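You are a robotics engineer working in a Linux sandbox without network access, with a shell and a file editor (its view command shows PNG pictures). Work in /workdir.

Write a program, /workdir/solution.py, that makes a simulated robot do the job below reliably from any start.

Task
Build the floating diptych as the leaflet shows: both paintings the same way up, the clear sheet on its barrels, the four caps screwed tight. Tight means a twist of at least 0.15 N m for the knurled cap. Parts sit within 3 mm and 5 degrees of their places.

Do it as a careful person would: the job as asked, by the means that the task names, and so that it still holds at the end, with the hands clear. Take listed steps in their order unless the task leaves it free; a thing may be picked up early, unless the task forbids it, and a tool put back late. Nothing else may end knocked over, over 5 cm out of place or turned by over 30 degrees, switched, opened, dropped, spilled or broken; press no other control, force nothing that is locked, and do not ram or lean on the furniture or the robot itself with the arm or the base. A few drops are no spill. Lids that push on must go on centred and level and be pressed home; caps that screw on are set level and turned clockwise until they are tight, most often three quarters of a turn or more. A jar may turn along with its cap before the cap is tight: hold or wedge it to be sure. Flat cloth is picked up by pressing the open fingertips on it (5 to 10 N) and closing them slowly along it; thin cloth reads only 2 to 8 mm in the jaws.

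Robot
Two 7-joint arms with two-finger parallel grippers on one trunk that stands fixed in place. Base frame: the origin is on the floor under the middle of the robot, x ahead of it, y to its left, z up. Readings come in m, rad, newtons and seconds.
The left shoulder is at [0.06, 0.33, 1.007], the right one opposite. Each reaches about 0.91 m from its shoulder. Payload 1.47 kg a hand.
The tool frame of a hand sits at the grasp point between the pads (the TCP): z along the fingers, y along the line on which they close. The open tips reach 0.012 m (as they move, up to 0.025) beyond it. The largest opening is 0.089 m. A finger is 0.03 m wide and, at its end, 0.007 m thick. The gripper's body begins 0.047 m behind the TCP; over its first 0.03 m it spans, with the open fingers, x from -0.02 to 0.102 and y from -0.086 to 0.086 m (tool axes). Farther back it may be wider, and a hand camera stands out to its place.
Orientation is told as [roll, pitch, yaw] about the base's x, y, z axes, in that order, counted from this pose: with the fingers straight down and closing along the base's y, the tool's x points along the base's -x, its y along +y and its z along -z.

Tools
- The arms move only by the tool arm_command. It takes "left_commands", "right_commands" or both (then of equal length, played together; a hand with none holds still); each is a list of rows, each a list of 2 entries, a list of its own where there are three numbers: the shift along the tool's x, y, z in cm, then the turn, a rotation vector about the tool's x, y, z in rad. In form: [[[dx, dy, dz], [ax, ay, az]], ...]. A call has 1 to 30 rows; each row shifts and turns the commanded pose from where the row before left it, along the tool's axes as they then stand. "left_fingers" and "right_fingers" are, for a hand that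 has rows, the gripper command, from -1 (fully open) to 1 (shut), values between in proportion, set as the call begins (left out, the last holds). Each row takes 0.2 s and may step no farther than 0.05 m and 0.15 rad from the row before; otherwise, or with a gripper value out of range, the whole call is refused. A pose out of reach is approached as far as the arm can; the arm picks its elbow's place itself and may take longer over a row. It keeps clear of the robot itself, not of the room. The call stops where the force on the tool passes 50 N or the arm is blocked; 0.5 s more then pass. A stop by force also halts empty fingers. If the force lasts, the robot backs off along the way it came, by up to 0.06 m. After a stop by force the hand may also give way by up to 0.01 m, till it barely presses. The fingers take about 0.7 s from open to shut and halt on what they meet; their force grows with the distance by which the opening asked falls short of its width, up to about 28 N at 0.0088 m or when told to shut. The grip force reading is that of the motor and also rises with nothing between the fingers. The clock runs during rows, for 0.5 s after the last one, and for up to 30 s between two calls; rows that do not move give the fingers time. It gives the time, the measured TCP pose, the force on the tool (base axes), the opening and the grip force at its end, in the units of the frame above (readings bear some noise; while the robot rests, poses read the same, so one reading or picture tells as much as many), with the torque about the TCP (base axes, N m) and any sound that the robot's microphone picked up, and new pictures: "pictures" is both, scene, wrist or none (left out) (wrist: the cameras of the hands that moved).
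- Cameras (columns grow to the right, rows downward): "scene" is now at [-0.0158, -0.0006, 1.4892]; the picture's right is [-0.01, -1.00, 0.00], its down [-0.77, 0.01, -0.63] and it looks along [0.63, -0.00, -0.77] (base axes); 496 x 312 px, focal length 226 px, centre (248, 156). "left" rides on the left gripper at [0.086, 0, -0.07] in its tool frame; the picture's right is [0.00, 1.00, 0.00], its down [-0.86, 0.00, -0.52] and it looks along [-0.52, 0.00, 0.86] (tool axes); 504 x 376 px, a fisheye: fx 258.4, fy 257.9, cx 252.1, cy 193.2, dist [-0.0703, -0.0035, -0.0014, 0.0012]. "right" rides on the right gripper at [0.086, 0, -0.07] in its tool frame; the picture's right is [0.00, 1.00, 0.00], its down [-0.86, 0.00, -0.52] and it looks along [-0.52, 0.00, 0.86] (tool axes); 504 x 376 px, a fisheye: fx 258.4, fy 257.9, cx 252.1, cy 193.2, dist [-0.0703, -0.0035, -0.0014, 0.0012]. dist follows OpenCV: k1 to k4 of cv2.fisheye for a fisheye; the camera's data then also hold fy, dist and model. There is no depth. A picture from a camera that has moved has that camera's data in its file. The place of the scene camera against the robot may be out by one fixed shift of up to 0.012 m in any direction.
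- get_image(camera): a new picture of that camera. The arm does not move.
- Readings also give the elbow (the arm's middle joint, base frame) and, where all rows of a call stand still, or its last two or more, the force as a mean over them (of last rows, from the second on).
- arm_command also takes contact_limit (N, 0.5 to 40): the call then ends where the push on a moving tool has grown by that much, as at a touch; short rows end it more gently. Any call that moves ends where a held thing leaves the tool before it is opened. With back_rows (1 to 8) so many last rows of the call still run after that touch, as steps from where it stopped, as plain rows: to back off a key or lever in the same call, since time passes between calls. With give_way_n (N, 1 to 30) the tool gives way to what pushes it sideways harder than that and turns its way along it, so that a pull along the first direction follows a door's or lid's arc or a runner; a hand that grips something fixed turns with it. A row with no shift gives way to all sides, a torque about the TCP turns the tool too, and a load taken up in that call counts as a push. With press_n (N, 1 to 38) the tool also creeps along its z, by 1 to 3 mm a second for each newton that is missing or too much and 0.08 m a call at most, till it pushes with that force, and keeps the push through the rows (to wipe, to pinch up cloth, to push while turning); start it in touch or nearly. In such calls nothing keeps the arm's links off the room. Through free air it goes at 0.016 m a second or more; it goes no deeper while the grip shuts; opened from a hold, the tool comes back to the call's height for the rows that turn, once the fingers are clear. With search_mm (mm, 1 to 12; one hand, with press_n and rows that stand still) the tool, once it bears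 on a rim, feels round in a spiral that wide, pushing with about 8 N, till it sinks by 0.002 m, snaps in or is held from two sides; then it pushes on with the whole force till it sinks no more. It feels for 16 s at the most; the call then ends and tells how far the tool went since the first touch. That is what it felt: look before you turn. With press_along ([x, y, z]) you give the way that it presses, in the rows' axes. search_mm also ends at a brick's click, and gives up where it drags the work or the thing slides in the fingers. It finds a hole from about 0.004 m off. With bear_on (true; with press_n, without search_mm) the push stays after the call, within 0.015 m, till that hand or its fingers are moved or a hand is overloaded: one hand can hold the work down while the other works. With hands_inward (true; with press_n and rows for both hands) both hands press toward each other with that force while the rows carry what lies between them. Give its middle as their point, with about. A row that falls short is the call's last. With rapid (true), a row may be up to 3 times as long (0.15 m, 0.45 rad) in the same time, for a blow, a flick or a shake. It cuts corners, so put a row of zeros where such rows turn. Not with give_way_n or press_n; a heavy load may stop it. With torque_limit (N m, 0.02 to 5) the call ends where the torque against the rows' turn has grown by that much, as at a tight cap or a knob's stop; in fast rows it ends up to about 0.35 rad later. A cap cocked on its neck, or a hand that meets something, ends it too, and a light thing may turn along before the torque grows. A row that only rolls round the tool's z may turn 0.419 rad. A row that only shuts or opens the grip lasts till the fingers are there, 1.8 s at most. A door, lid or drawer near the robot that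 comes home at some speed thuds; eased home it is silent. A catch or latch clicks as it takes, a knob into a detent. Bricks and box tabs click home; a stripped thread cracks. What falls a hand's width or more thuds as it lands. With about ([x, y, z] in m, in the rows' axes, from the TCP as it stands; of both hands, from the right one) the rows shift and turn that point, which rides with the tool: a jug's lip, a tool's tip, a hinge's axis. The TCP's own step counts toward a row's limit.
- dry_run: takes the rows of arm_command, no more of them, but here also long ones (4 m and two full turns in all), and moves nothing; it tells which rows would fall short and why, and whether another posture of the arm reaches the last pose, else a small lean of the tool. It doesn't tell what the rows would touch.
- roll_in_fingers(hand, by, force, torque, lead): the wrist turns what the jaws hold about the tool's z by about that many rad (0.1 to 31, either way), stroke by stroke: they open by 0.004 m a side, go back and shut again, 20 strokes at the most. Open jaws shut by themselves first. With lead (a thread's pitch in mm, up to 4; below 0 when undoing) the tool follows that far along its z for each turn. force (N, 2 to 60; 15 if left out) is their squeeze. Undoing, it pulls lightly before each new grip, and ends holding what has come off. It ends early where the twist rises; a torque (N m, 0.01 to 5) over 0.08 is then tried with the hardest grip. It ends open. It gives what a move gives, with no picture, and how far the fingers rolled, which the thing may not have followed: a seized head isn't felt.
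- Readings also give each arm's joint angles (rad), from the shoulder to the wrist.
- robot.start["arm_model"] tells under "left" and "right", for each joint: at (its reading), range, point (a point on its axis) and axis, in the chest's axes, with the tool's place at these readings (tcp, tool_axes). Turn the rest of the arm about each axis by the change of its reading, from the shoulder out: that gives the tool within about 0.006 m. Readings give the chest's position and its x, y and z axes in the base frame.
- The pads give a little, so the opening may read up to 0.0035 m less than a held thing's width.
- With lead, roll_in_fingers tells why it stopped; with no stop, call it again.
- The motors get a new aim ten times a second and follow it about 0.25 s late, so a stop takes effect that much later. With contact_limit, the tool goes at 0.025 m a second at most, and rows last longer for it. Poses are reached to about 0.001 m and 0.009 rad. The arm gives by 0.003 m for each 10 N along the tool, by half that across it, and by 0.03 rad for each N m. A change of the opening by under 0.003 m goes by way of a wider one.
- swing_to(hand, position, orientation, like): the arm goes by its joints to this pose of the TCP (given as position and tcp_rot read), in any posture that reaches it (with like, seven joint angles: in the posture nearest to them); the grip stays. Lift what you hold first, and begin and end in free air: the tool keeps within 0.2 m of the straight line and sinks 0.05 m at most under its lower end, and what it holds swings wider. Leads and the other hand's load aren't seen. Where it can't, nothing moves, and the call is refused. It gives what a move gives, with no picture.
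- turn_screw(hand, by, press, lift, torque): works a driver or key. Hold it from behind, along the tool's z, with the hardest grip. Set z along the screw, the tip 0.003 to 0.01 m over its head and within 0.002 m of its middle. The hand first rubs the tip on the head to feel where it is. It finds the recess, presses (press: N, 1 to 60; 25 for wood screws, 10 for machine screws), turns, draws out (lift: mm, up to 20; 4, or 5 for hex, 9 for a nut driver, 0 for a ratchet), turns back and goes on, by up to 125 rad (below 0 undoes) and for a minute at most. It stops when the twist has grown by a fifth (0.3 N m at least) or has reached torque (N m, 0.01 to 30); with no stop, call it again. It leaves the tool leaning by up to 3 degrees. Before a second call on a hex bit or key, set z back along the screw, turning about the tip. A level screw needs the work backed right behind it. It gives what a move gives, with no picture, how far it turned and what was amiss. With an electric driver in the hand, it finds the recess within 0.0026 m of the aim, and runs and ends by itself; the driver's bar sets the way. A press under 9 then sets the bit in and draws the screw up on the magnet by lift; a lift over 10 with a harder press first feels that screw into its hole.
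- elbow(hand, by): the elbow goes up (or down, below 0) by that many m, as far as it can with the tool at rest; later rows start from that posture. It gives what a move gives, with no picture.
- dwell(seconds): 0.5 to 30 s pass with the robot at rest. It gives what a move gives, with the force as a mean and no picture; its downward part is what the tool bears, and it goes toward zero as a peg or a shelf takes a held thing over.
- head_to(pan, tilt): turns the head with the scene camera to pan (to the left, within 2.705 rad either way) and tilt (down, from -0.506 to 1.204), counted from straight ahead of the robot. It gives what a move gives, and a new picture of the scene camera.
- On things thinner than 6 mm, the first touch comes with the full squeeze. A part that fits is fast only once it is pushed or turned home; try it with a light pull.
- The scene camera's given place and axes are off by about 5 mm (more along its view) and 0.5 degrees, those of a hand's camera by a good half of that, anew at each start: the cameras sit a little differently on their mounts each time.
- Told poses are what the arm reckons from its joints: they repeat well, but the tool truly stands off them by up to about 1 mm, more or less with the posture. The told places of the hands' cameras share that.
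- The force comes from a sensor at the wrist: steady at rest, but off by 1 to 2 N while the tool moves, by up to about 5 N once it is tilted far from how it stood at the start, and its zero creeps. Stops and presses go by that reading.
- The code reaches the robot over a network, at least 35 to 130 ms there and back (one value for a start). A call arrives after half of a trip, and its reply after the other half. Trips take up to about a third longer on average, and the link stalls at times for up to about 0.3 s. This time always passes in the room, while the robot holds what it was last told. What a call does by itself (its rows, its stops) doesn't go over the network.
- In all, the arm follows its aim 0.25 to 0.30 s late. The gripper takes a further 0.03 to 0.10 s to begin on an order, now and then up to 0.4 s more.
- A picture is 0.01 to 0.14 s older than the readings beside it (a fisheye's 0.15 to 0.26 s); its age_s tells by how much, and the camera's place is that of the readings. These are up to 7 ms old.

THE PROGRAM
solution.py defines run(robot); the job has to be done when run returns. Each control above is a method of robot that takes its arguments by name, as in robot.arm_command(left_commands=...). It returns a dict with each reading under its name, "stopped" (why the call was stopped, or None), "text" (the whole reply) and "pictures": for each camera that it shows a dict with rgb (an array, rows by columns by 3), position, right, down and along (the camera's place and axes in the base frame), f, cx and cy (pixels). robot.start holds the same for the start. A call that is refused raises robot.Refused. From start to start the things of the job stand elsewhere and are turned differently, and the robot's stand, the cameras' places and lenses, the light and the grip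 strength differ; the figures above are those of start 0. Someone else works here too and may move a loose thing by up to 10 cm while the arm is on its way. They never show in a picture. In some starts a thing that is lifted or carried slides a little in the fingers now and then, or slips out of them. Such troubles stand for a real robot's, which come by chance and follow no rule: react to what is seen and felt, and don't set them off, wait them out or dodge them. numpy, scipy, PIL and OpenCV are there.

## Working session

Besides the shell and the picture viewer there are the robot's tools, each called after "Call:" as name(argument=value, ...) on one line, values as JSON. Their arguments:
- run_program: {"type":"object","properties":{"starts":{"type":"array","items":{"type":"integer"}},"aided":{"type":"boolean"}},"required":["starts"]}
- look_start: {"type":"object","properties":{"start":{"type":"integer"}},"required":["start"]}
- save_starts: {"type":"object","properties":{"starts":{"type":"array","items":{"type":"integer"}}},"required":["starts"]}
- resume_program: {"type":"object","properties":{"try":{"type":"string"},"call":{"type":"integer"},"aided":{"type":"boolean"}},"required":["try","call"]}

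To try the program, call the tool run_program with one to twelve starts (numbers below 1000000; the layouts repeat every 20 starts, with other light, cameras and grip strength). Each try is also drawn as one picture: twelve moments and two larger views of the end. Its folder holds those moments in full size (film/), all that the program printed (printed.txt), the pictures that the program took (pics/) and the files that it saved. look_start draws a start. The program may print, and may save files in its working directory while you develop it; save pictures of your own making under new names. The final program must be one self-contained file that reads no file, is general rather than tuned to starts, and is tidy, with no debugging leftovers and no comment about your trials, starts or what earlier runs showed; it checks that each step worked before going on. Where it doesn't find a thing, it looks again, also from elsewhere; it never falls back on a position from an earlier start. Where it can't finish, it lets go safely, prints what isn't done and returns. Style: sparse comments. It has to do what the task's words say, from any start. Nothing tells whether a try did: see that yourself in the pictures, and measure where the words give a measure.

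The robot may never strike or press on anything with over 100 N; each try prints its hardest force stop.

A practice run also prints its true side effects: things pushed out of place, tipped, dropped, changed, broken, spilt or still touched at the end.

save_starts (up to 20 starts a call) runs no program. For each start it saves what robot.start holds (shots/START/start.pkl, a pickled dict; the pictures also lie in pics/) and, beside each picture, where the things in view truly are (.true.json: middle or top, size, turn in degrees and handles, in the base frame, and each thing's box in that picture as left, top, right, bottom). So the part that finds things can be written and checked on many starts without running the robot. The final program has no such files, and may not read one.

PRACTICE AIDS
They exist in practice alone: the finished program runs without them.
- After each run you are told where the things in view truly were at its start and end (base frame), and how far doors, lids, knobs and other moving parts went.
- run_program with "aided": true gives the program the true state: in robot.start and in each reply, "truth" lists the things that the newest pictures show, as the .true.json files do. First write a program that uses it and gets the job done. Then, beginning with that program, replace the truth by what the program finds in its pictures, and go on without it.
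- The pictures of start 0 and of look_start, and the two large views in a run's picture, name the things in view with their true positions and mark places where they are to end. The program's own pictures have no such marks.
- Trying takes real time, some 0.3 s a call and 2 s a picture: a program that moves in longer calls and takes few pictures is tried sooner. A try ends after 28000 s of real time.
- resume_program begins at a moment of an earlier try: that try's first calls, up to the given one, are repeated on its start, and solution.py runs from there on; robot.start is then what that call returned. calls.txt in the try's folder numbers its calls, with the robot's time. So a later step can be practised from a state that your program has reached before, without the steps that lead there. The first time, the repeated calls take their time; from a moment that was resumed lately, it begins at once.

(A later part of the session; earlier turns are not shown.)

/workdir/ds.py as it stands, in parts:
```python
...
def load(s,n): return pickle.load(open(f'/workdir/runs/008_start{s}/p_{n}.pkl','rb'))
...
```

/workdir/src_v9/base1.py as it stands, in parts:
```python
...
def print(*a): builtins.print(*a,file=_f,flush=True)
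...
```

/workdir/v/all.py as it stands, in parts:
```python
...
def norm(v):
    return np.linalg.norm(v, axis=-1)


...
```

View /workdir/v/a.png

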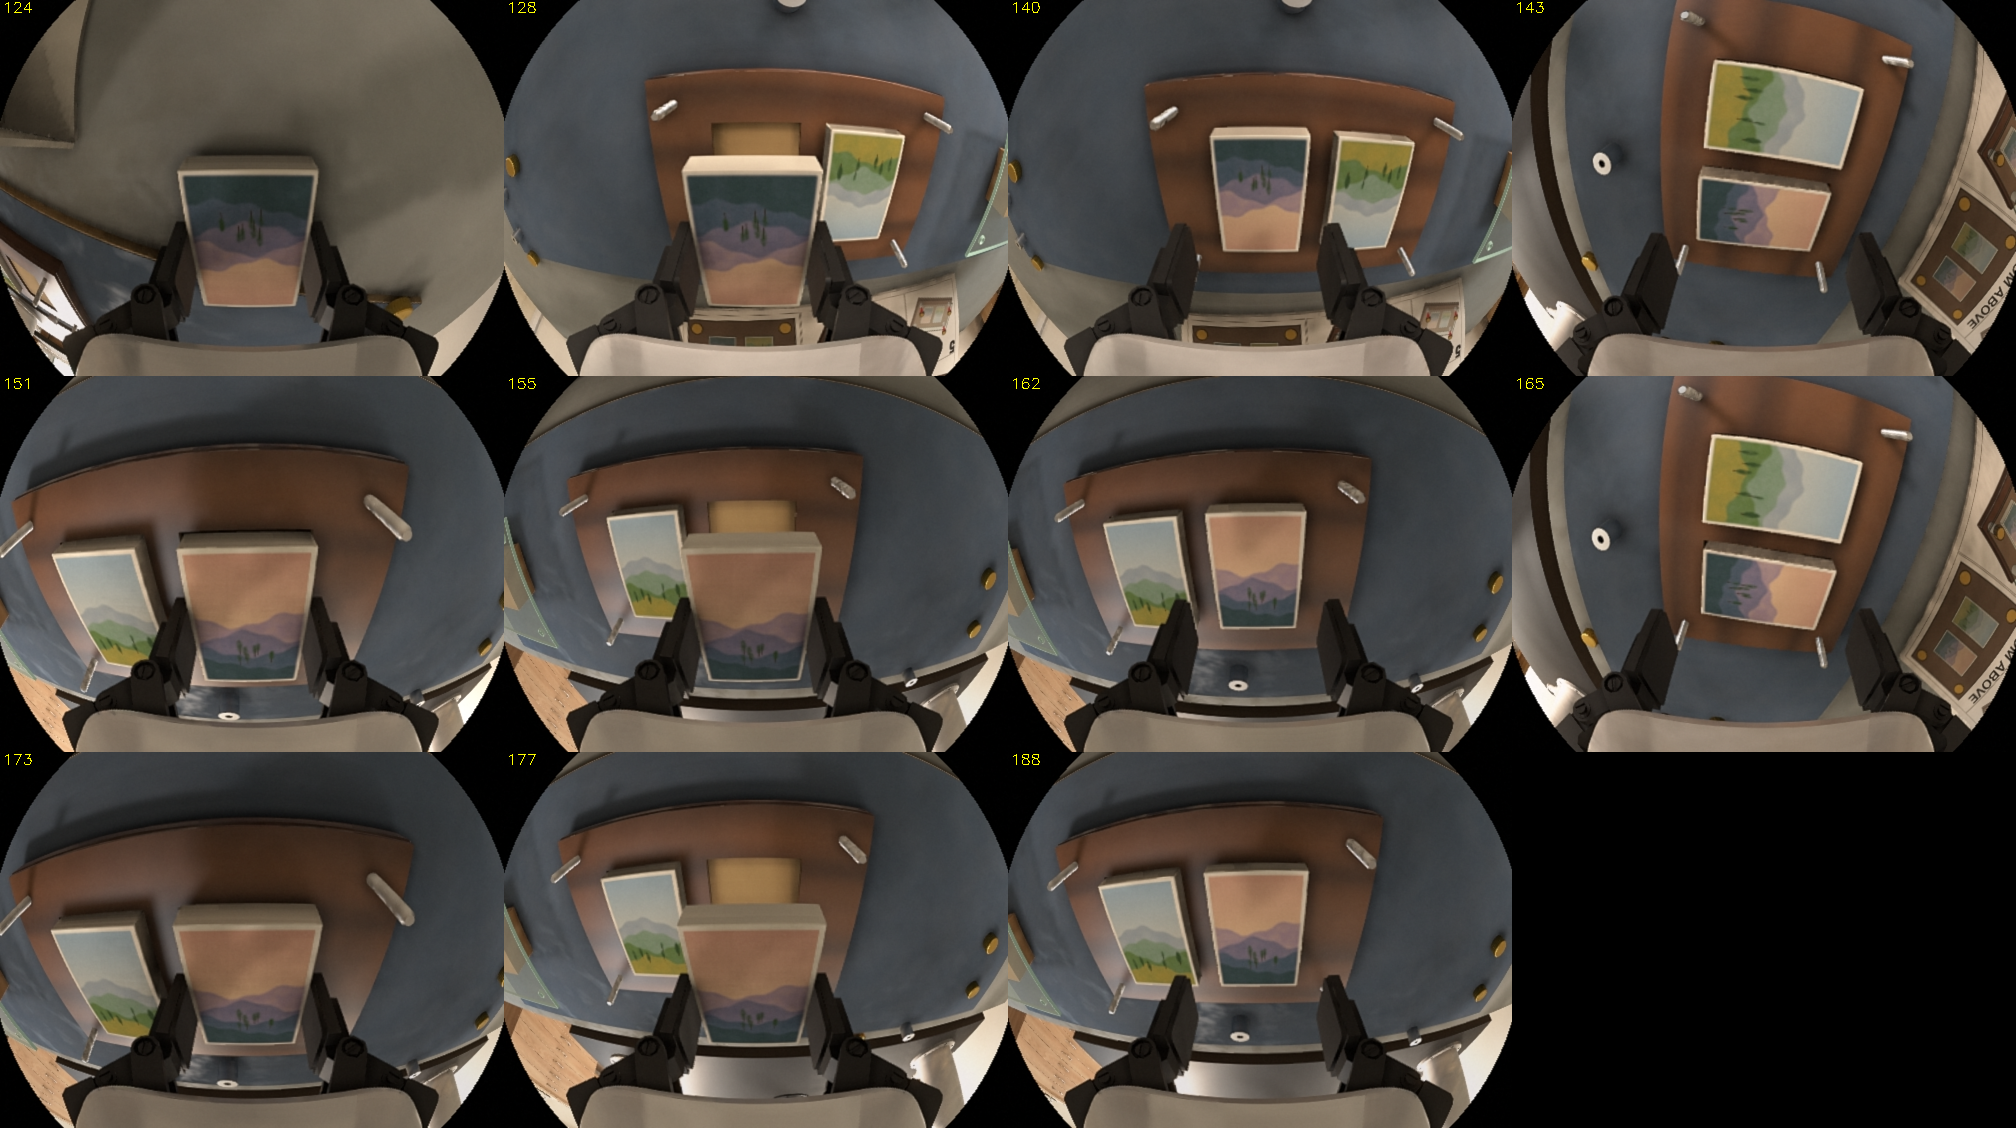

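```bash
cd /workdir && grep -n "seated?" src/*.py; grep -h "seated? painting" runs/02[0-8]_*/printed.txt runs/01[5-9]_*/printed.txt | wc -l; cat > t63.py <<'E'
import glob,re,numpy as np
np.set_printoptions(precision=2,suppress=True,linewidth=200)
out=[]
for f in sorted(glob.glob('runs/0*_start*/printed.txt')):
    if int(f.split('/')[1][:3])<12: continue
    for l in open(f):
        if 'seated? painting' in l:
            m=re.findall(r'\[([^\]]*)\]',l)
            try:
                a,b=[np.array(x.split(),float) for x in m[:2]]
            except Exception as e: print(l); continue
            out.append((f.split('/')[1],a,b,l.split(']')[-1].strip()))
print(len(out))
for r in sorted(out,key=lambda r:-np.linalg.norm(r[2]))[:40]: print(r[0],r[1],r[2],round(float(np.linalg.norm(r[2])),2),r[3])
z=np.array([r[1][2] for r in out]); print(np.percentile(z,[0,5,50,95,100]))
E
python t63.py; grep -n "seated" -B3 -A3 src/debug.py | head -40
```

```text
src/60_job.py:599:            log("seated?", kind.name, (found.pose.p - place.p) * 1000, rotvec(found.pose.R @ place.R.T) * 57.3, round(found.share, 2), found.count)
src/70_sheet.py:118:        log("sheet seated?", (found.pose.p - place.p) * 1000, rotvec(found.pose.R @ place.R.T) * 57.3, round(found.share, 2), found.count)
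0
0Traceback (most recent call last):
  File "/workdir/t63.py", line 15, in <module>
    z=np.array([r[1][2] for r in out]); print(np.percentile(z,[0,5,50,95,100]))
                                              ~~~~~~~~~~~~~^^^^^^^^^^^^^^^^^^^
    return _quantile_unchecked(
        a, q, axis, out, overwrite_input, method, keepdims, weights)
    return _ureduce(a,
                    func=_quantile_ureduce_func,
    ...<5 lines>...
                    overwrite_input=overwrite_input,
                    method=method)
    r = func(a, **kwargs)
    result = _quantile(arr,
                       quantiles=q,
    ...<2 lines>...
                       out=out,
                       weights=wgt)
    slices_having_nans = np.isnan(arr[-1, ...])
                                  ~~~^^^^^^^^^
IndexError: index -1 is out of bounds for axis 0 with size 0
```

```bash
cd /workdir && cat lg.sh; ls runs/028_start127 | head; cat src/debug.py; cat build.py
```

```text
#!/bin/bash
# lg.sh run start [from] [to] : condensed log
awk -v a=${3:-0} -v b=${4:-9999} '$1>=a && $1<=b' runs/$1_start$2/log.txt | grep -v " read \|   move\|   pic" | cut -c1-${W:-200}
calls.txt
film
film.png
log.txt
p_1.pkl
p_10.pkl
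p_11.pkl
p_12.pkl
p_13.pkl
p_14.pkl


import pickle, re, time, traceback
np.set_printoptions(precision=4, suppress=True, linewidth=250)


class _Log:
    def __init__(self):
        self.file, self.count, self.state, self.calls = None, 0, {}, 0

    def fmt(self, a):
        if isinstance(a, np.ndarray):
            return "[" + " ".join(("%.1f" if np.abs(a).max() > 1.3 else "%.4f") % x for x in a.ravel()) + "]"
        if isinstance(a, (list, tuple)):
            return "(" + " ".join(map(self.fmt, a)) + ")"
        return "%.4g" % a if isinstance(a, float) else str(a)

    def __call__(self, *a):
        self.file = self.file or open("log.txt", "w")
        print("%d" % self.calls, *map(self.fmt, a), file=self.file, flush=True)

    def picture(self, arm, reply):
        self.count += 1
        s = arm.scene
        state = {k: (getattr(s, k).p, getattr(s, k).R) for k in ("plaque", "board", "leaflet", "sheet") if getattr(s, k) is not None}
        pickle.dump((reply["pictures"][arm.side], {k: v for k, v in reply.items() if k != "pictures"}, arm.side, arm.mount, state, (arm.pose.p, arm.pose.R, arm.width)), open("p_%d.pkl" % self.count, "wb"))
        self("   pic", self.count, arm.side)

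    def move(self, paths, first, options, reply):
        out = []
        for arm, path in paths.items():
            aim = path[min(first + ROWS, len(path) - 1)]
            out.append((arm.side[0], arm.pose.p, ((arm.pose.p - aim.p) * 1000).round(1).tolist(), round(arm.pose.angle_to(aim) * 1000), arm.force.round(1).tolist(), arm.width, "q", [round(x, 2) for x in reply[arm.side + "_joint angles"][:3]]))
            if not reply["stopped"] and norm(arm.pose.p - aim.p) > 0.003:
                out.append((reply[arm.side + "_joint angles"], self.extra(reply)))
        self("   move", out, options or "", reply["clock"], (reply["stopped"] or "").replace("the force on the tool changed by as much as was asked", "TOUCH")[:70])

    def extra(self, reply):
        return [l[:260] for l in reply["text"].split("\n") if not re.match(r"(left_|right_|chest|head|clock|right joints allow|left joints allow)", l)]

    def truth(self, tag):
        self(tag, "cpu %.0f" % time.process_time())


log = _Log()


def kind_name(kind):
    return {PAINTING: "P", BARREL: "B", LYING: "L", CAP: "C", WHEEL: "W", FLIPPED: "F"}.get(kind, "T")


_run = run


class _Counted:
    def __init__(self, robot):
        self._robot = robot

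    def __getattr__(self, name):
        thing = getattr(self._robot, name)
        if name in ("start", "Refused"):
            return thing

        def call(**k):
            reply = thing(**k)
            log.calls += 1
            for line in reply["text"].split("\n"):
                if re.search("sound|heard|thud|click|crack", line):
                    log("SOUND", line[:200])
            return reply
        return call


def run(robot):
    try:
        _run(_Counted(robot))
    except Exception:
        log("CRASH", traceback.format_exc())
        print("CRASH", traceback.format_exc()[-300:])
import glob,re,sys
src=''.join(open(f).read() for f in sorted(glob.glob('/workdir/src/[1-8]0_*.py')))
if 'final' in sys.argv:
    src=''.join(l for l in src.splitlines(True) if not re.match(r'\s*log[(.]',l))
else:
    src+=open('/workdir/src/debug.py').read()
compile(src,'solution.py','exec'); open('/workdir/solution.py','w').write(src); print(len(src.splitlines()),'lines')
```

```bash
cd /workdir && sed -i "s#printed.txt#log.txt#" t63.py && python t63.py; grep -h " plaque " runs/02[1-8]_*/log.txt | awk '{print $(NF-1)}' | sort -n | awk '{a[NR]=$1} END{print NR, a[1],a[int(NR*.01)],a[int(NR*.03)],a[int(NR*.05)],a[int(NR*.1)],a[int(NR*.25)],a[int(NR*.5)]}'; grep -n "log(\"plaque\"" -B16 -A6 src/*.py
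```

```text
114
014_start42 [0.63 0.14 0.  ] [-0.8  3.9 -0.7] 4.04 0.66 76
014_start42 [-0.6  0.5  1.5] [-0.3  3.5  0.1] 3.51 0.64 87
028_start127 [ 0.31 -0.69 -0.35] [0.08 0.81 0.23] 0.85 1 123
019_start104 [ 0.18 -0.06 -0.46] [-0.09 -0.84 -0.01] 0.84 0.89 109
016_start1032 [ 0.24 -0.19 -0.21] [-0.22  0.75  0.  ] 0.78 1 123
023_start110 [-0.22 -0.28 -0.13] [ 0.23  0.28 -0.67] 0.76 1 123
025_start1067 [-0.33 -0.48 -0.16] [0.15 0.55 0.46] 0.73 1 123
023_start117 [0.57 0.37 0.03] [ 0.02  0.71 -0.01] 0.71 1 123
016_start1038 [-0.93  0.44 -0.93] [-0.16 -0.2  -0.65] 0.7 1 123
019_start107 [-0.21 -0.34 -0.44] [-0.22  0.64 -0.03] 0.68 1 123
026_start1085 [-0.63  0.28 -0.26] [ 0.11  0.62 -0.16] 0.65 1 123
026_start1089 [-0.39  0.02 -0.48] [ 0.42 -0.43  0.04] 0.6 1 123
023_start119 [-0.42  0.1  -0.2 ] [ 0.22  0.38 -0.39] 0.59 1 123
024_start1051 [ 0.16  0.39 -1.2 ] [-0.23  0.23 -0.48] 0.59 1 123
023_start114 [ 0.11 -0.03 -0.56] [-0.26 -0.11  0.49] 0.56 1 123
014_start41 [ 0.1   0.51 -0.58] [ 0.   -0.29  0.48] 0.56 1 123
023_start112 [ 0.16  0.7  -0.62] [-0.14  0.19  0.51] 0.56 1 123
016_start1027 [-0.15  0.15 -0.73] [-0.1  -0.26 -0.48] 0.56 1 123
016_start1027 [-0.25 -0.27 -0.16] [ 0.11  0.54 -0.05] 0.56 1 123
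014_start52 [ 0.38 -0.   -0.31] [ 0.46 -0.29  0.12] 0.55 1 123
019_start101 [-0.3   0.04  0.07] [-0.33  0.36 -0.26] 0.55 1 136
023_start111 [ 0.24  1.07 -0.56] [-0.41 -0.34  0.14] 0.55 1 123
019_start105 [ 0.74 -0.6   0.04] [0.18 0.35 0.37] 0.54 1 123
024_start1059 [-0.16 -0.24 -0.39] [-0.26  0.48  0.01] 0.54 1 123
014_start63 [ 0.04  0.18 -0.81] [-0.04 -0.33 -0.43] 0.54 1 123
023_start113 [ 0.44 -0.27 -0.65] [-0.33  0.25 -0.32] 0.52 1 123
024_start1055 [ 0.24 -0.01 -0.64] [ 0.24 -0.38  0.25] 0.52 1 123
016_start1029 [-0.17  0.77 -0.46] [-0.3  -0.18  0.36] 0.5 1 123
019_start104 [-0.18 -0.13 -0.76] [-0.15 -0.47 -0.08] 0.5 0.91 112
026_start1088 [-0.15  0.17 -0.62] [-0.47  0.06  0.13] 0.49 1 123
026_start1088 [-0.88  0.3  -0.9 ] [-0.26  0.14 -0.35] 0.46 1 123
026_start1080 [-0.02  0.68 -0.68] [-0.19 -0.33  0.25] 0.46 1 123
024_start1041 [ 0.29 -0.4  -0.4 ] [-0.33 -0.32 -0.04] 0.46 1 123
025_start1068 [-0.03  0.89 -0.64] [ 0.14 -0.26  0.35] 0.45 1 123
016_start1020 [-0.78  0.7  -1.27] [-0.43  0.08 -0.07] 0.45 1 123
017_start1024 [-0.44  0.22 -0.45] [ 0.09 -0.14 -0.41] 0.44 1 123
023_start118 [-1.07  0.24 -0.67] [-0.38 -0.17  0.15] 0.44 1 123
024_start1048 [ 0.31 -0.11 -0.24] [-0.25 -0.35 -0.09] 0.44 1 123
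019_start106 [-0.15  0.43 -0.72] [-0.15 -0.31  0.27] 0.44 1 123
019_start102 [-0.5   0.15 -0.18] [-0.4   0.06 -0.13] 0.42 1 123
[-1.7  -0.99 -0.58 -0.09  1.5 ]
1138 -1.2677] -0.5] 0.0249] 0.1 0.25 0.95 0.99
src/40_scene.py-251-        return False
src/40_scene.py-252-
src/40_scene.py-253-    def track_plaque(self, view, hidden=(), anywhere=False):
src/40_scene.py-254-        """Measures the plaque anew, by the sheet once that is on; gives how far it moved, or None if unseen.
src/40_scene.py-255-
src/40_scene.py-256-        Only a view of the whole plaque will do to search for it anywhere.
src/40_scene.py-257-        """
src/40_scene.py-258-        small = [part.hull() for part in self.loose + self.built() if part.kind is not PAINTING]
src/40_scene.py-259-        view = view.without([*hidden, *small])
src/40_scene.py-260-        outline, rise, blur = (sheet_outline, SHEET_HEIGHT, 0.25) if self.sheet_on else (plaque_outline, 0.0, 1e-3)
src/40_scene.py-261-        before = self.plaque.moved(EZ * rise)
src/40_scene.py-262-        fits = [fit([view], outline, before, level_spread(0.0015, 1e-5, 0.015), (5, 3, 2), blur=blur)]
src/40_scene.py-263-        if anywhere:
src/40_scene.py-264-            for _, pose in search(view, outline, before.p, 0.13, 0.002, yaws(before.yaw, 16, 0.035), 3, least=0.3):
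src/40_scene.py-265-                fits.append(fit([view], outline, pose, level_spread(0.004, 1e-5, 0.04), (6, 3, 2), blur=blur))
src/40_scene.py-266-        found = max(fits, key=Fit.support)
src/40_scene.py:267:        log("plaque", (found.pose.p - before.p) * 1000, round(found.pose.yaw, 4), round(found.share, 2), found.count)
src/40_scene.py-268-        if not found.good(0.7, 60 if anywhere else 20):
src/40_scene.py-269-            return None
src/40_scene.py-270-        self.plaque = found.pose.moved(-EZ * rise)
src/40_scene.py-271-        return max(apart(found.pose.at(stud), before.at(stud)) for stud in STUDS)
```

```bash
cd /workdir && cat > t64.py <<'E'
import glob,re,numpy as np
rows=[]
for f in sorted(glob.glob('runs/0*_start*/log.txt')):
    if int(f.split('/')[1][:3])<19: continue
    last=None; q=None
    for l in open(f):
        m=re.match(r'(\d+)\s+pic (\d+) (\w+)',l)
        if m: last=int(m.group(2))
        m=re.findall(r' q \(([^)]*)\)',l)
        if m: q=m[-1]
        m=re.match(r'(\d+) plaque \[([^\]]*)\] (\S+) (\S+) (\d+)',l)
        if m: rows.append((f.split('/')[1],int(m.group(1)),last,m.group(2),float(m.group(4)),int(m.group(5)),q))
s=np.array([r[4] for r in rows]); print(len(s),np.percentile(s,[0,1,2,5,10,25,50]))
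for r in rows:
    if r[4]<0.72: print(r)
E
python t64.py
```

```text
1375 [0.   0.05 0.1  0.22 0.85 0.97 1.  ]
('019_start101', 59, 18, '0.0000 0.0000 0.0000', 0.0, 0, '0.52 -0.21 -0.35')
('019_start102', 150, 40, '-0.9318 0.4984 0.0005', 0.69, 42, '0.63 0.96 0.04')
('019_start103', 258, 62, '-0.3 41.0 0.0', 0.68, 50, '0.67 0.4 -0.19')
('019_start105', 93, 24, '-0.0356 0.1667 0.0035', 0.51, 59, '0.01 0.69 0.99')
('023_start110', 132, 43, '1.5 0.2 0.0', 0.71, 24, '0.8 0.97 -0.09')
('023_start111', 139, 40, '0.7310 1.1807 0.0003', 0.65, 57, '0.74 0.87 0.21')
('023_start111', 150, 43, '0.2809 0.8515 -0.0001', 0.64, 56, '0.74 0.88 0.2')
('023_start111', 154, 45, '-1.0 1.6 0.0', 0.68, 40, '0.72 1.02 0.34')
('024_start1041', 79, 24, '-2.6 0.1 0.0', 0.04, 4, '0.46 0.7 0.14')
('024_start1041', 86, 26, '-5.0 -0.7 0.0', 0.18, 16, '0.43 0.7 0.12')
('024_start1041', 93, 28, '-0.2239 0.1904 -0.0001', 0.15, 12, '0.42 0.7 0.13')
('024_start1041', 100, 30, '-0.0674 0.3256 -0.0001', 0.11, 9, '0.42 0.7 0.13')
('024_start1041', 107, 32, '-0.3069 0.0812 -0.0000', 0.16, 12, '0.42 0.71 0.13')
('024_start1041', 114, 34, '-0.4200 -0.5074 -0.0000', 0.12, 10, '0.42 0.7 0.14')
('024_start1041', 121, 36, '-4.7 4.0 0.0', 0.25, 20, '0.41 0.7 0.14')
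('024_start1041', 130, 39, '0.4 -2.4 0.0', 0.1, 11, '0.74 0.64 0.1')
('024_start1041', 286, 76, '-1.2 2.2 0.0', 0.1, 12, '0.02 0.6 0.31')
('024_start1041', 356, 90, '-0.2125 -0.1353 0.0000', 0.0, 0, '0.71 0.8 0.36')
('024_start1041', 403, 96, '-2.8 -1.6 -0.0', 0.09, 8, '0.4 0.41 0.18')
('024_start1041', 418, 99, '-1.7 0.1 0.0', 0.08, 6, '0.49 0.88 0.15')
('024_start1041', 437, 102, '-3.1 -0.4 0.0', 0.05, 4, '0.47 0.75 0.14')
('024_start1041', 439, 103, '-0.0595 0.6005 -0.0000', 0.01, 1, '0.31 0.66 0.43')
('024_start1041', 441, 104, '0.0067 -0.0685 -0.0000', 0.0, 0, '0.59 0.61 -0.12')
('024_start1041', 490, 116, '1.6 1.4 -0.0', 0.03, 4, '0.79 0.89 0.33')
('024_start1041', 492, 117, '0.8285 0.4022 -0.0000', 0.05, 4, '0.72 0.89 0.56')
('024_start1041', 501, 120, '-0.0182 0.2570 0.0000', 0.08, 6, '0.76 0.8 0.32')
('024_start1041', 522, 125, '0.1347 -0.6641 -0.0000', 0.02, 2, '0.43 0.8 0.23')
('024_start1041', 524, 126, '0.0473 -0.4702 0.0000', 0.02, 1, '0.27 0.7 0.52')
('024_start1041', 526, 127, '-0.1068 -0.0113 0.0000', 0.07, 2, '0.55 0.64 -0.05')
('024_start1041', 550, 134, '0.0236 0.7985 -0.0000', 0.05, 8, '-0.29 0.06 0.42')
('024_start1041', 552, 135, '0.3446 0.1639 -0.0000', 0.07, 7, '-0.23 -0.07 0.43')
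('024_start1041', 554, 136, '0.5680 1.2956 -0.0001', 0.06, 6, '-0.37 -0.06 0.39')
('024_start1043', 108, 33, '0.5380 -0.6565 -0.0000', 0.1, 11, '0.4 0.18 0.06')
('024_start1047', 74, 22, '1.2721 -0.9574 -0.0000', 0.07, 7, '0.57 0.77 0.49')
('024_start1047', 83, 23, '6.0 -1.1 -0.0', 0.15, 19, '0.64 0.99 0.59')
('024_start1047', 92, 26, '0.4459 -0.6988 0.0000', 0.09, 9, '0.56 0.78 0.51')
('024_start1047', 104, 28, '2.1 0.2 0.0', 0.13, 16, '-1.75 -1.05 2.24')
('024_start1047', 121, 31, '1.1463 0.4006 -0.0002', 0.05, 6, '0.67 0.98 0.62')
('024_start1047', 123, 32, '2.7 1.4 -0.0', 0.19, 20, '0.49 0.9 0.9')
('024_start1047', 127, 33, '2.5 1.8 -0.0', 0.09, 12, '0.62 0.74 0.42')
('024_start1048', 226, 50, '1.4 1.7 -0.0', 0.04, 3, '0.08 0.11 0.67')
('024_start1048', 421, 90, '-0.0100 -0.0714 -0.0000', 0.0, 0, '0.37 0.13 0.21')
('024_start1051', 116, 34, '-2.8 -0.4 0.0', 0.31, 23, '0.36 0.75 0.02')
('024_start1051', 125, 37, '-1.5 0.3 -0.0', 0.17, 18, '0.7 0.92 -0.04')
('024_start1051', 134, 38, '-0.2728 -0.1033 -0.0000', 0.14, 21, '0.58 0.84 0.14')
('024_start1051', 148, 41, '-2.6 -0.8 0.0', 0.16, 17, '0.24 0.87 0.16')
('024_start1051', 156, 42, '-2.8 -0.6 0.0', 0.19, 19, '0.24 0.81 0.15')
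('024_start1051', 164, 43, '-2.9 -1.5 0.0', 0.17, 17, '0.25 0.88 0.14')
('024_start1051', 172, 44, '-2.5 -1.5 0.0', 0.2, 17, '0.26 0.87 0.13')
('024_start1051', 180, 45, '-2.6 -0.5 0.0', 0.21, 17, '0.27 0.88 0.12')
('024_start1051', 188, 46, '-3.0 -0.2 0.0', 0.19, 15, '0.28 0.87 0.11')
('024_start1051', 196, 47, '-2.8 -0.7 0.0', 0.19, 15, '0.28 0.89 0.1')
('024_start1051', 204, 48, '-3.2 -0.7 0.0', 0.22, 17, '0.28 0.88 0.1')
('024_start1051', 212, 49, '-3.1 -1.1 0.0', 0.24, 18, '0.29 0.89 0.09')
('024_start1051', 220, 50, '-2.7 -0.4 0.0', 0.23, 18, '0.29 0.89 0.09')
('024_start1051', 228, 51, '-1.8 -0.7 0.0', 0.25, 20, '0.3 0.89 0.08')
('024_start1051', 236, 52, '-3.2 -0.5 0.0', 0.23, 18, '0.3 0.89 0.08')
('024_start1051', 244, 53, '-3.0 -0.8 0.0', 0.25, 20, '0.31 0.9 0.08')
('024_start1051', 252, 54, '-3.2 -1.0 0.0', 0.23, 18, '0.32 0.9 0.07')
('024_start1051', 260, 55, '-3.0 -0.9 0.0', 0.24, 20, '0.32 0.91 0.07')
('024_start1051', 268, 56, '-3.5 -0.8 0.0', 0.26, 20, '0.32 0.91 0.07')
('024_start1051', 276, 57, '-2.8 -1.1 0.0', 0.21, 17, '0.32 0.91 0.07')
('024_start1051', 284, 58, '-3.1 -1.0 0.0', 0.21, 17, '0.33 0.91 0.07')
('024_start1051', 292, 59, '-2.5 -1.2 0.0', 0.2, 16, '0.33 0.9 0.07')
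('024_start1051', 300, 60, '-3.0 -1.9 0.0', 0.24, 12, '0.32 0.85 0.06')
('024_start1051', 308, 61, '-3.1 -0.7 0.0', 0.21, 11, '0.32 0.84 0.06')
('024_start1051', 316, 62, '-3.0 -0.4 0.0', 0.13, 8, '0.32 0.84 0.06')
('024_start1051', 324, 63, '-2.5 -0.6 0.0', 0.17, 11, '0.32 0.85 0.07')
('024_start1051', 332, 64, '-2.5 -1.3 0.0', 0.19, 12, '0.33 0.85 0.07')
('024_start1051', 340, 65, '-1.9 -1.3 0.0', 0.09, 6, '0.33 0.85 0.07')
('024_start1051', 348, 66, '-3.0 -0.5 0.0', 0.23, 15, '0.33 0.86 0.07')
('024_start1051', 356, 67, '-2.9 -0.4 0.0', 0.23, 14, '0.33 0.86 0.07')
('024_start1051', 364, 68, '-1.6 -0.5 0.0', 0.11, 7, '0.34 0.87 0.06')
('024_start1051', 372, 69, '-2.6 -0.9 0.0', 0.19, 12, '0.34 0.86 0.07')
('024_start1051', 380, 70, '-1.1844 -0.1106 0.0001', 0.17, 11, '0.34 0.87 0.07')
('024_start1051', 388, 71, '-2.7 -0.5 0.0', 0.17, 11, '0.34 0.88 0.07')
('024_start1051', 396, 72, '-1.5 -0.4 0.0', 0.15, 9, '0.34 0.86 0.07')
('024_start1051', 404, 73, '-1.8 -0.4 0.0', 0.21, 13, '0.34 0.88 0.07')
('024_start1051', 412, 74, '-2.1 0.2 0.0', 0.19, 12, '0.35 0.89 0.06')
('024_start1051', 420, 75, '-2.7 -0.4 0.0', 0.22, 13, '0.36 0.88 0.06')
('024_start1051', 428, 76, '-2.7 2.4 0.0', 0.3, 15, '0.35 0.88 0.06')
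('024_start1051', 436, 77, '-0.6998 0.7828 0.0001', 0.2, 10, '0.35 0.89 0.06')
('024_start1051', 444, 78, '-2.2 0.7 0.0', 0.22, 11, '0.36 0.89 0.06')
('024_start1051', 452, 79, '0.9651 -0.2587 -0.0000', 0.19, 10, '0.36 0.89 0.06')
('024_start1051', 460, 80, '-1.4 0.0 0.0', 0.26, 16, '0.36 0.89 0.06')
('024_start1051', 468, 81, '-0.2018 -0.7109 0.0000', 0.26, 16, '0.36 0.89 0.06')
('024_start1054', 232, 57, '-3.5 -1.5 0.0', 0.68, 38, '-0.41 0.27 0.9')
('024_start1054', 246, 59, '-3.9 0.1 0.0', 0.69, 42, '0.32 0.23 0.18')
('024_start1054', 255, 62, '1.7 -3.3 0.0', 0.25, 27, '0.67 0.79 0.27')
('024_start1055', 186, 47, '-0.3207 0.4286 0.0000', 0.12, 13, '1.21 0.95 -0.28')
('024_start1055', 201, 51, '0.0 2.1 -0.0', 0.05, 7, '0.03 -0.2 0.17')
('024_start1055', 214, 55, '2.1 -0.2 0.0', 0.1, 8, '0.81 0.84 0.43')
('024_start1055', 223, 56, '2.1 0.2 -0.0', 0.1, 11, '0.79 0.96 0.44')
('024_start1055', 232, 58, '1.0694 -0.6334 -0.0001', 0.08, 8, '0.72 0.85 0.45')
('024_start1055', 234, 59, '6.2 1.5 0.0', 0.17, 15, '0.62 0.87 0.72')
('024_start1059', 100, 31, '-0.0038 0.6110 0.0000', 0.1, 9, '0.52 0.3 -0.14')
('025_start1071', 98, 29, '-0.5718 0.6169 0.0000', 0.68, 13, '0.65 1.01 0.16')
('025_start1075', 312, 75, '0.3328 0.5186 0.0000', 0.63, 32, '0.05 0.34 -0.03')
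('026_start1089', 54, 19, '0.2833 -0.2329 0.0024', 0.69, 66, '0.61 0.5 0.01')
```

```bash
cd /workdir && cat > solution.py <<'E'
def run(robot):
    s = robot.start
    print(s["clock"], s["right_position"], s["right_tcp_rot"], s["right_joint angles"], s["right_elbow"])
E
python - <<'E'
import pickle,glob
s=pickle.load(open(sorted(glob.glob('/workdir/shots/*/start.pkl'))[0],'rb'))
print(s['arm_model']['right']['range'])
E
awk '$1>=19 && $1<=64' runs/028_start127/log.txt | grep "   move" | sed -E 's/^([0-9]+) +move \(\(([lr]) (\[[^]]*\]).* q (\([^)]*\)).*/\1 \2 \3 \4/' 
```

```text
[[-3.05433, 3.05433], [-2.02458, 2.05949], [-3.05433, 3.05433], [-0.05236, 3.15905], [-3.05433, 3.05433], [-1.65806, 3.10669], [-3.05433, 3.05433]]
20 l [0.2988 0.5296 1.0269] (-0.35 -0.6 -0.27)
21 r [0.4837 0.1817 0.9654] (0.7 0.78 0.34)
23 r [0.4558 0.0907 0.8765] (0.79 0.45 0.03)
25 r [0.4473 0.1838 0.8409] (0.68 0.75 0.35)
27 r [0.4038 0.1326 0.8754] (0.3 0.57 0.76)
29 r [0.3002 -0.5302 1.0285] (-0.9 -0.58 0.16)
30 r [0.4464 0.0844 0.8413] (0.09 0.65 0.87)
32 r [0.4347 0.0282 0.8443] (0.04 0.42 0.78)
33 r [0.4347 0.0281 0.7995] (0.1 0.51 0.71)
34 r [0.4346 0.0290 0.7911] (0.11 0.53 0.69)
35 r [0.4346 0.0284 0.8438] (0.06 0.42 0.76)
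36 r [0.3001 -0.5300 1.0276] (-0.59 -0.58 -0.09)
37 r [0.3490 0.0058 0.9388] (-0.68 -0.75 1.25)
39 r [0.2996 -0.5305 1.0277] (-0.58 -0.58 -0.09)
40 r [0.3271 -0.2154 0.9395] (-0.59 -0.88 0.68)
42 r [0.3370 -0.4550 0.9392] (-0.95 -0.46 0.34)
44 r [0.5477 -0.4760 0.9390] (-0.83 0.25 0.48)
46 r [0.5279 -0.2955 0.9384] (-0.63 0.04 0.61)
48 r [0.4246 -0.1217 0.8587] (-0.39 -0.03 0.89)
49 r [0.4012 -0.0816 0.8401] (-0.31 0.07 0.94)
51 r [0.4015 -0.0825 0.8021] (-0.25 0.21 0.86)
52 r [0.4011 -0.0819 0.7755] (-0.22 0.3 0.81)
53 r [0.4014 -0.0823 0.7754] (-0.22 0.3 0.81)
55 r [0.4014 -0.0819 0.8456] (-0.36 0.05 0.99)
56 r [0.4350 0.1557 0.8469] (0.53 0.67 0.5)
58 r [0.4349 0.1557 0.8468] (0.53 0.67 0.5)
59 r [0.4351 0.1548 0.7986] (0.52 0.74 0.5)
60 r [0.4352 0.1556 0.7912] (0.53 0.75 0.49)
61 r [0.4357 0.1558 0.7921] (0.53 0.75 0.49)
62 r [0.4353 0.1552 0.8383] (0.52 0.68 0.51)
64 r [0.6136 -0.1272 0.8399] (-0.06 0.59 0.5)
```

Call:
resume_program(try="027_start127", call=28)

```text
start 127: the program ran to its end; ended at 56 s after 0 calls; force stops 0; side effects: none; picture: runs/029_start127/film.png
truly, at the start (base frame, m): summer painting middle [0.402, -0.081, 0.756], turned 12.0 degrees; evening painting middle [0.61, -0.127, 0.753], turned 109.0 degrees; clear cover sheet middle [0.425, 0.42, 0.796], turned -90.0 degrees; spacer barrel middle [0.52, -0.288, 0.76], turned 152.0 degrees; spacer barrel middle [0.244, -0.135, 0.76], turned -147.0 degrees; spacer barrel middle [0.303, 0.104, 0.76], turned -130.0 degrees; spacer barrel middle [0.448, -0.279, 0.76], turned -84.0 degrees; knurled cap middle [0.407, -0.211, 0.756], turned -79.0 degrees; knurled cap middle [0.226, -0.058, 0.747], turned -50.0 degrees; knurled cap middle [0.317, -0.24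, 0.756], turned 124.0 degrees; knurled cap middle [0.568, -0.278, 0.756], turned -29.0 degrees; walnut plaque middle [0.435, 0.12, 0.774], turned -90.0 degrees; blue work board middle [0.405, 0.12, 0.767], turned -90.0 degrees; diptych leaflet middle [0.713, 0.193, 0.873], turned -86.0 degrees
truly, at the end (base frame, m): summer painting middle [0.402, -0.081, 0.756], turned 12.0 degrees; evening painting middle [0.61, -0.127, 0.753], turned 109.0 degrees; clear cover sheet middle [0.425, 0.42, 0.796], turned -90.0 degrees; spacer barrel middle [0.52, -0.288, 0.76], turned 152.0 degrees; spacer barrel middle [0.244, -0.135, 0.76], turned -147.0 degrees; spacer barrel middle [0.303, 0.104, 0.76], turned -130.0 degrees; spacer barrel middle [0.448, -0.279, 0.76], turned -84.0 degrees; knurled cap middle [0.407, -0.211, 0.756], turned -79.0 degrees; knurled cap middle [0.226, -0.058, 0.747], turned -50.0 degrees; knurled cap middle [0.317, -0.24, 0.756], turned 124.0 degrees; knurled cap middle [0.568, -0.278, 0.756], turned -29.0 degrees; walnut plaque middle [0.435, 0.12, 0.774], turned -90.0 degrees; blue work board middle [0.405, 0.12, 0.767], turned -90.0 degrees; diptych leaflet middle [0.713, 0.193, 0.873], turned -86.0 degrees
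55.5 [0.4027, 0.1351, 0.8772] [-0.006, -0.007, -0.363] [0.321, 0.574, 0.756, 1.691, -0.45, 1.059, -1.555] [0.23, -0.235, 1.2321]
```

Call:
resume_program(try="027_start127", call=30)

```text
start 127: the program ran to its end; ended at 64 s after 0 calls; force stops 0; side effects: none; picture: runs/030_start127/film.png
truly, at the start (base frame, m): summer painting middle [0.402, -0.081, 0.756], turned 12.0 degrees; evening painting middle [0.61, -0.127, 0.753], turned 109.0 degrees; clear cover sheet middle [0.425, 0.42, 0.796], turned -90.0 degrees; spacer barrel middle [0.52, -0.288, 0.76], turned 152.0 degrees; spacer barrel middle [0.244, -0.135, 0.76], turned -147.0 degrees; spacer barrel middle [0.303, 0.104, 0.76], turned -130.0 degrees; spacer barrel middle [0.448, -0.279, 0.76], turned -84.0 degrees; knurled cap middle [0.407, -0.211, 0.756], turned -79.0 degrees; knurled cap middle [0.226, -0.058, 0.747], turned -50.0 degrees; knurled cap middle [0.317, -0.24, 0.756], turned 124.0 degrees; knurled cap middle [0.568, -0.278, 0.756], turned -29.0 degrees; walnut plaque middle [0.435, 0.12, 0.774], turned -90.0 degrees; blue work board middle [0.405, 0.12, 0.767], turned -90.0 degrees; diptych leaflet middle [0.713, 0.193, 0.873], turned -86.0 degrees
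truly, at the end (base frame, m): summer painting middle [0.402, -0.081, 0.756], turned 12.0 degrees; evening painting middle [0.61, -0.127, 0.753], turned 109.0 degrees; clear cover sheet middle [0.425, 0.42, 0.796], turned -90.0 degrees; spacer barrel middle [0.52, -0.288, 0.76], turned 152.0 degrees; spacer barrel middle [0.244, -0.135, 0.76], turned -147.0 degrees; spacer barrel middle [0.303, 0.104, 0.76], turned -130.0 degrees; spacer barrel middle [0.448, -0.279, 0.76], turned -84.0 degrees; knurled cap middle [0.407, -0.211, 0.756], turned -79.0 degrees; knurled cap middle [0.226, -0.058, 0.747], turned -50.0 degrees; knurled cap middle [0.317, -0.24, 0.756], turned 124.0 degrees; knurled cap middle [0.568, -0.278, 0.756], turned -29.0 degrees
63.7 [0.2997, -0.53, 1.0272] [-0.004, 0.0, 3.135] [-0.904, -0.581, 0.162, 2.386, 0.094, 1.335, -0.785] [-0.006, -0.232, 1.2801]
```

Call:
resume_program(try="027_start127", call=49)

```text
start 127: the program ran to its end; ended at 100 s after 0 calls; force stops 0; side effects: none; picture: runs/031_start127/film.png
truly, at the start (base frame, m): summer painting middle [0.402, -0.081, 0.756], turned 12.0 degrees; evening painting middle [0.61, -0.127, 0.753], turned 109.0 degrees; clear cover sheet middle [0.425, 0.42, 0.796], turned -90.0 degrees; spacer barrel middle [0.52, -0.288, 0.76], turned 152.0 degrees; spacer barrel middle [0.244, -0.135, 0.76], turned -147.0 degrees; spacer barrel middle [0.303, 0.104, 0.76], turned -130.0 degrees; spacer barrel middle [0.448, -0.279, 0.76], turned -84.0 degrees; knurled cap middle [0.407, -0.211, 0.756], turned -79.0 degrees; knurled cap middle [0.226, -0.058, 0.747], turned -50.0 degrees; knurled cap middle [0.317, -0.24, 0.756], turned 124.0 degrees; knurled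 cap middle [0.568, -0.278, 0.756], turned -29.0 degrees; walnut plaque middle [0.435, 0.12, 0.774], turned -90.0 degrees; blue work board middle [0.405, 0.12, 0.767], turned -90.0 degrees; diptych leaflet middle [0.713, 0.193, 0.873], turned -86.0 degrees
truly, at the end (base frame, m): summer painting middle [0.402, -0.081, 0.756], turned 12.0 degrees; evening painting middle [0.61, -0.127, 0.753], turned 109.0 degrees; clear cover sheet middle [0.425, 0.42, 0.796], turned -90.0 degrees; spacer barrel middle [0.52, -0.288, 0.76], turned 152.0 degrees; spacer barrel middle [0.244, -0.135, 0.76], turned -147.0 degrees; spacer barrel middle [0.303, 0.104, 0.76], turned -130.0 degrees; spacer barrel middle [0.448, -0.279, 0.76], turned -84.0 degrees; knurled cap middle [0.407, -0.211, 0.756], turned -79.0 degrees; knurled cap middle [0.226, -0.058, 0.747], turned -50.0 degrees; knurled cap middle [0.317, -0.24, 0.756], turned 124.0 degrees; knurled cap middle [0.568, -0.278, 0.756], turned -29.0 degrees
100.0 [0.5289, -0.2932, 0.9398] [-0.006, -0.251, 1.574] [-0.689, 0.04, 0.67, 2.1, 0.265, 1.026, 1.408] [0.122, -0.339, 1.2981]
```

Call:
resume_program(try="027_start127", call=70)

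```text
start 127: the program ran to its end; ended at 152 s after 0 calls; force stops 0; side effects: fl day is still touched; picture: runs/032_start127/film.png
truly, at the start (base frame, m): summer painting middle [0.402, -0.081, 0.756], turned 12.0 degrees; evening painting middle [0.61, -0.127, 0.753], turned 109.0 degrees; clear cover sheet middle [0.425, 0.42, 0.796], turned -90.0 degrees; spacer barrel middle [0.52, -0.288, 0.76], turned 152.0 degrees; spacer barrel middle [0.244, -0.135, 0.76], turned -147.0 degrees; spacer barrel middle [0.303, 0.104, 0.76], turned -130.0 degrees; spacer barrel middle [0.448, -0.279, 0.76], turned -84.0 degrees; knurled cap middle [0.407, -0.211, 0.756], turned -79.0 degrees; knurled cap middle [0.226, -0.058, 0.747], turned -50.0 degrees; knurled cap middle [0.317, -0.24, 0.756], turned 124.0 degrees; knurled cap middle [0.568, -0.278, 0.756], turned -29.0 degrees; walnut plaque middle [0.435, 0.12, 0.774], turned -90.0 degrees; blue work board middle [0.405, 0.12, 0.767], turned -90.0 degrees; diptych leaflet middle [0.713, 0.193, 0.873], turned -86.0 degrees
truly, at the end (base frame, m): summer painting middle [0.434, 0.157, 0.828], turned -90.0 degrees; clear cover sheet middle [0.425, 0.42, 0.796], turned -90.0 degrees; spacer barrel middle [0.244, -0.135, 0.76], turned -147.0 degrees; spacer barrel middle [0.303, 0.104, 0.76], turned -130.0 degrees; knurled cap middle [0.407, -0.211, 0.756], turned -79.0 degrees; knurled cap middle [0.226, -0.058, 0.747], turned -50.0 degrees; knurled cap middle [0.317, -0.24, 0.756], turned 124.0 degrees; walnut plaque middle [0.435, 0.12, 0.774], turned -90.0 degrees; blue work board middle [0.405, 0.12, 0.767], turned -90.0 degrees; diptych leaflet middle [0.713, 0.193,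 0.873], turned -86.0 degrees
151.8 [0.4344, 0.1562, 0.8478] [-0.006, 0.009, -3.138] [-1.491, -0.909, 2.087, 1.517, 0.827, 1.197, 0.454] [0.086, -0.08, 1.1661]
```

```bash
cd /workdir && cp final_v9.py solution.py && cat > t65.py <<'E'
import glob,re,numpy as np,collections
tot=0
for f in sorted(glob.glob('runs/0*_start*/log.txt')):
    if int(f.split('/')[1][:3])<16: continue
    q=None; step=None; ev=collections.OrderedDict(); pic=None
    for l in open(f):
        m=re.match(r'(\d+)\s+pic (\d+) (\w+)',l)
        if m: pic=int(m.group(2))
        m=re.findall(r' q \(([^)]*)\)',l)
        if m: q=[np.array(x.split(),float) for x in m]
        if ' == ' in l: step=l.split('==')[1].strip(); tot+=1
        if q is not None and max(abs(x[2]) for x in q)>1.35 and re.match(r'\d+ (plaque|probe|stud|seated)',l):
            ev.setdefault(step,[]).append((pic,max(q,key=lambda x:abs(x[2])).tolist(),l.strip()[:90]))
    for s,e in ev.items():
        print(f.split('/')[1],s)
        for x in e[:8]: print('     ',*x)
print(tot)
E
python t65.py | cut -c1-170 | head -120
```

```text
023_start112 screwing a cap on
      56 [-2.15, -1.01, 2.67] 210 plaque [0.1155 -0.7853 0.0000] 0.0002 1 34
      57 [-2.16, -1.01, 2.67] 212 plaque [-0.0158 0.0552 -0.0000] 0.0011 1 31
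      57 [-2.16, -1.01, 2.67] 212 stud [1.2882 -0.4938 -0.0000] 0.91 10
      57 [-2.16, -1.09, 2.68] 215 stud tip -0.5745
      57 [-2.15, -1.08, 2.68] 216 probe [0.0000 0.0000] [-0.1400 0.4066 -0.5745]
      57 [-2.15, -1.09, 2.68] 217 probe [0.2500 -0.7500] [0.1 -1.7 -4.8]
      58 [-2.15, -1.06, 2.67] 220 plaque [0.3918 -0.0617 -0.0000] -0.0003 1 19
023_start115 laying the sheet
      48 [-1.56, -0.83, 2.04] 181 plaque [1.2 -1.4 -0.0] 0.0047 0.98 125
024_start1047 setting the summer painting
      28 [-1.75, -1.05, 2.24] 104 plaque [2.1 0.2 0.0] 0.0048 0.13 16
025_start1067 setting barrel 4
      60 [-1.17, -0.47, 1.83] 238 plaque [-0.9391 0.7009 0.0004] 0.0015 0.99 104
025_start1068 screwing on cap 4
      120 [2.45, -0.64, -1.54] 507 plaque [0.1 1.5 -0.0] -0.0117 1 70
      120 [2.45, -0.64, -1.54] 507 stud [-0.6666 -0.6824 0.0000] 1 24
      120 [2.58, -0.65, -1.74] 510 stud tip 4.012
      120 [2.59, -0.65, -1.75] 511 probe [0.0000 0.0000] [-0.1478 -0.2639 0.1115]
      121 [2.54, -0.64, -1.68] 514 plaque [0.2464 0.3567 -0.0003] -0.0124 1 56
      121 [2.54, -0.64, -1.68] 514 seated? cap [-0.4 -1.3 -0.0] [-0.0000 0.0000 0.0000] 1 40
025_start1071 screwing on cap 4
      73 [-1.87, -0.8, 2.1] 298 plaque [-0.3450 0.0495 -0.0000] -0.0106 1 88
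026_start1085 setting barrel 1
      38 [-1.91, -1.07, 2.39] 144 plaque [-0.2669 -1.0309 0.0001] -0.0014 0.99 71
      38 [-1.91, -1.07, 2.39] 144 stud [0.3 1.4 -0.0] 0.89 32
      38 [-1.9, -1.14, 2.4] 147 probe [0.0000 0.0000] [0.2644 0.0969 -0.5008]
      39 [-1.9, -1.09, 2.37] 150 plaque [0.0071 0.1086 0.0000] -0.0004 0.98 63
      39 [-1.9, -1.09, 2.37] 150 seated? barrel [0.9955 1.2957 0.0000] [-0.0000 0.0000 0.0000] 0.92 22
026_start1085 laying the sheet
      66 [-1.62, -0.79, 2.14] 296 plaque [-1.2434 0.0951 0.0001] 0.0036 1 125
026_start1088 setting barrel 4
      39 [-0.62, 0.65, 1.5] 136 plaque [0.3508 0.6952 -0.0009] -0.0019 1 78
      39 [-0.62, 0.65, 1.5] 136 stud [0.3963 0.9414 -0.0000] 0.86 31
      39 [-0.55, 0.67, 1.4] 139 probe [0.0000 0.0000] [0.1 -0.1 31.9]
      39 [-0.55, 0.66, 1.39] 140 probe [-0.5000 0.7500] [0.5 0.6 31.5]
      39 [-0.56, 0.66, 1.4] 141 probe [-1.0000 0.0000] [-1.7 0.3 32.5]
      39 [-0.53, 0.66, 1.36] 142 probe [-0.2500 -1.0000] [-0.4 -0.9 22.3]
      40 [-0.59, 0.62, 1.45] 146 plaque [-0.0569 -0.3678 -0.0006] -0.001 0.9 60
      40 [-0.59, 0.62, 1.45] 146 seated? barrel [-0.3733 -0.4653 0.0000] [-0.0000 0.0000 0.0000] 0.96 23
026_start1088 screwing on cap 2
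      59 [2.76, -0.67, -1.94] 229 plaque [-0.5290 1.0931 -0.0000] 0.0001 1 110
      59 [2.76, -0.67, -1.94] 229 stud [0.8027 -1.0687 0.0000] 1 24
      59 [2.79, -0.74, -2.02] 232 stud tip 4.297
      59 [2.8, -0.75, -2.03] 233 probe [0.0000 0.0000] [0.2313 0.0824 0.3967]
      60 [2.77, -0.72, -1.99] 236 plaque [0.5454 0.0041 -0.0001] 0.0018 0.94 102
      60 [2.77, -0.72, -1.99] 236 seated? cap [-0.1933 -1.2130 -0.0000] [0.0000 -0.0000 0.0000] 0.85 34
1015
```

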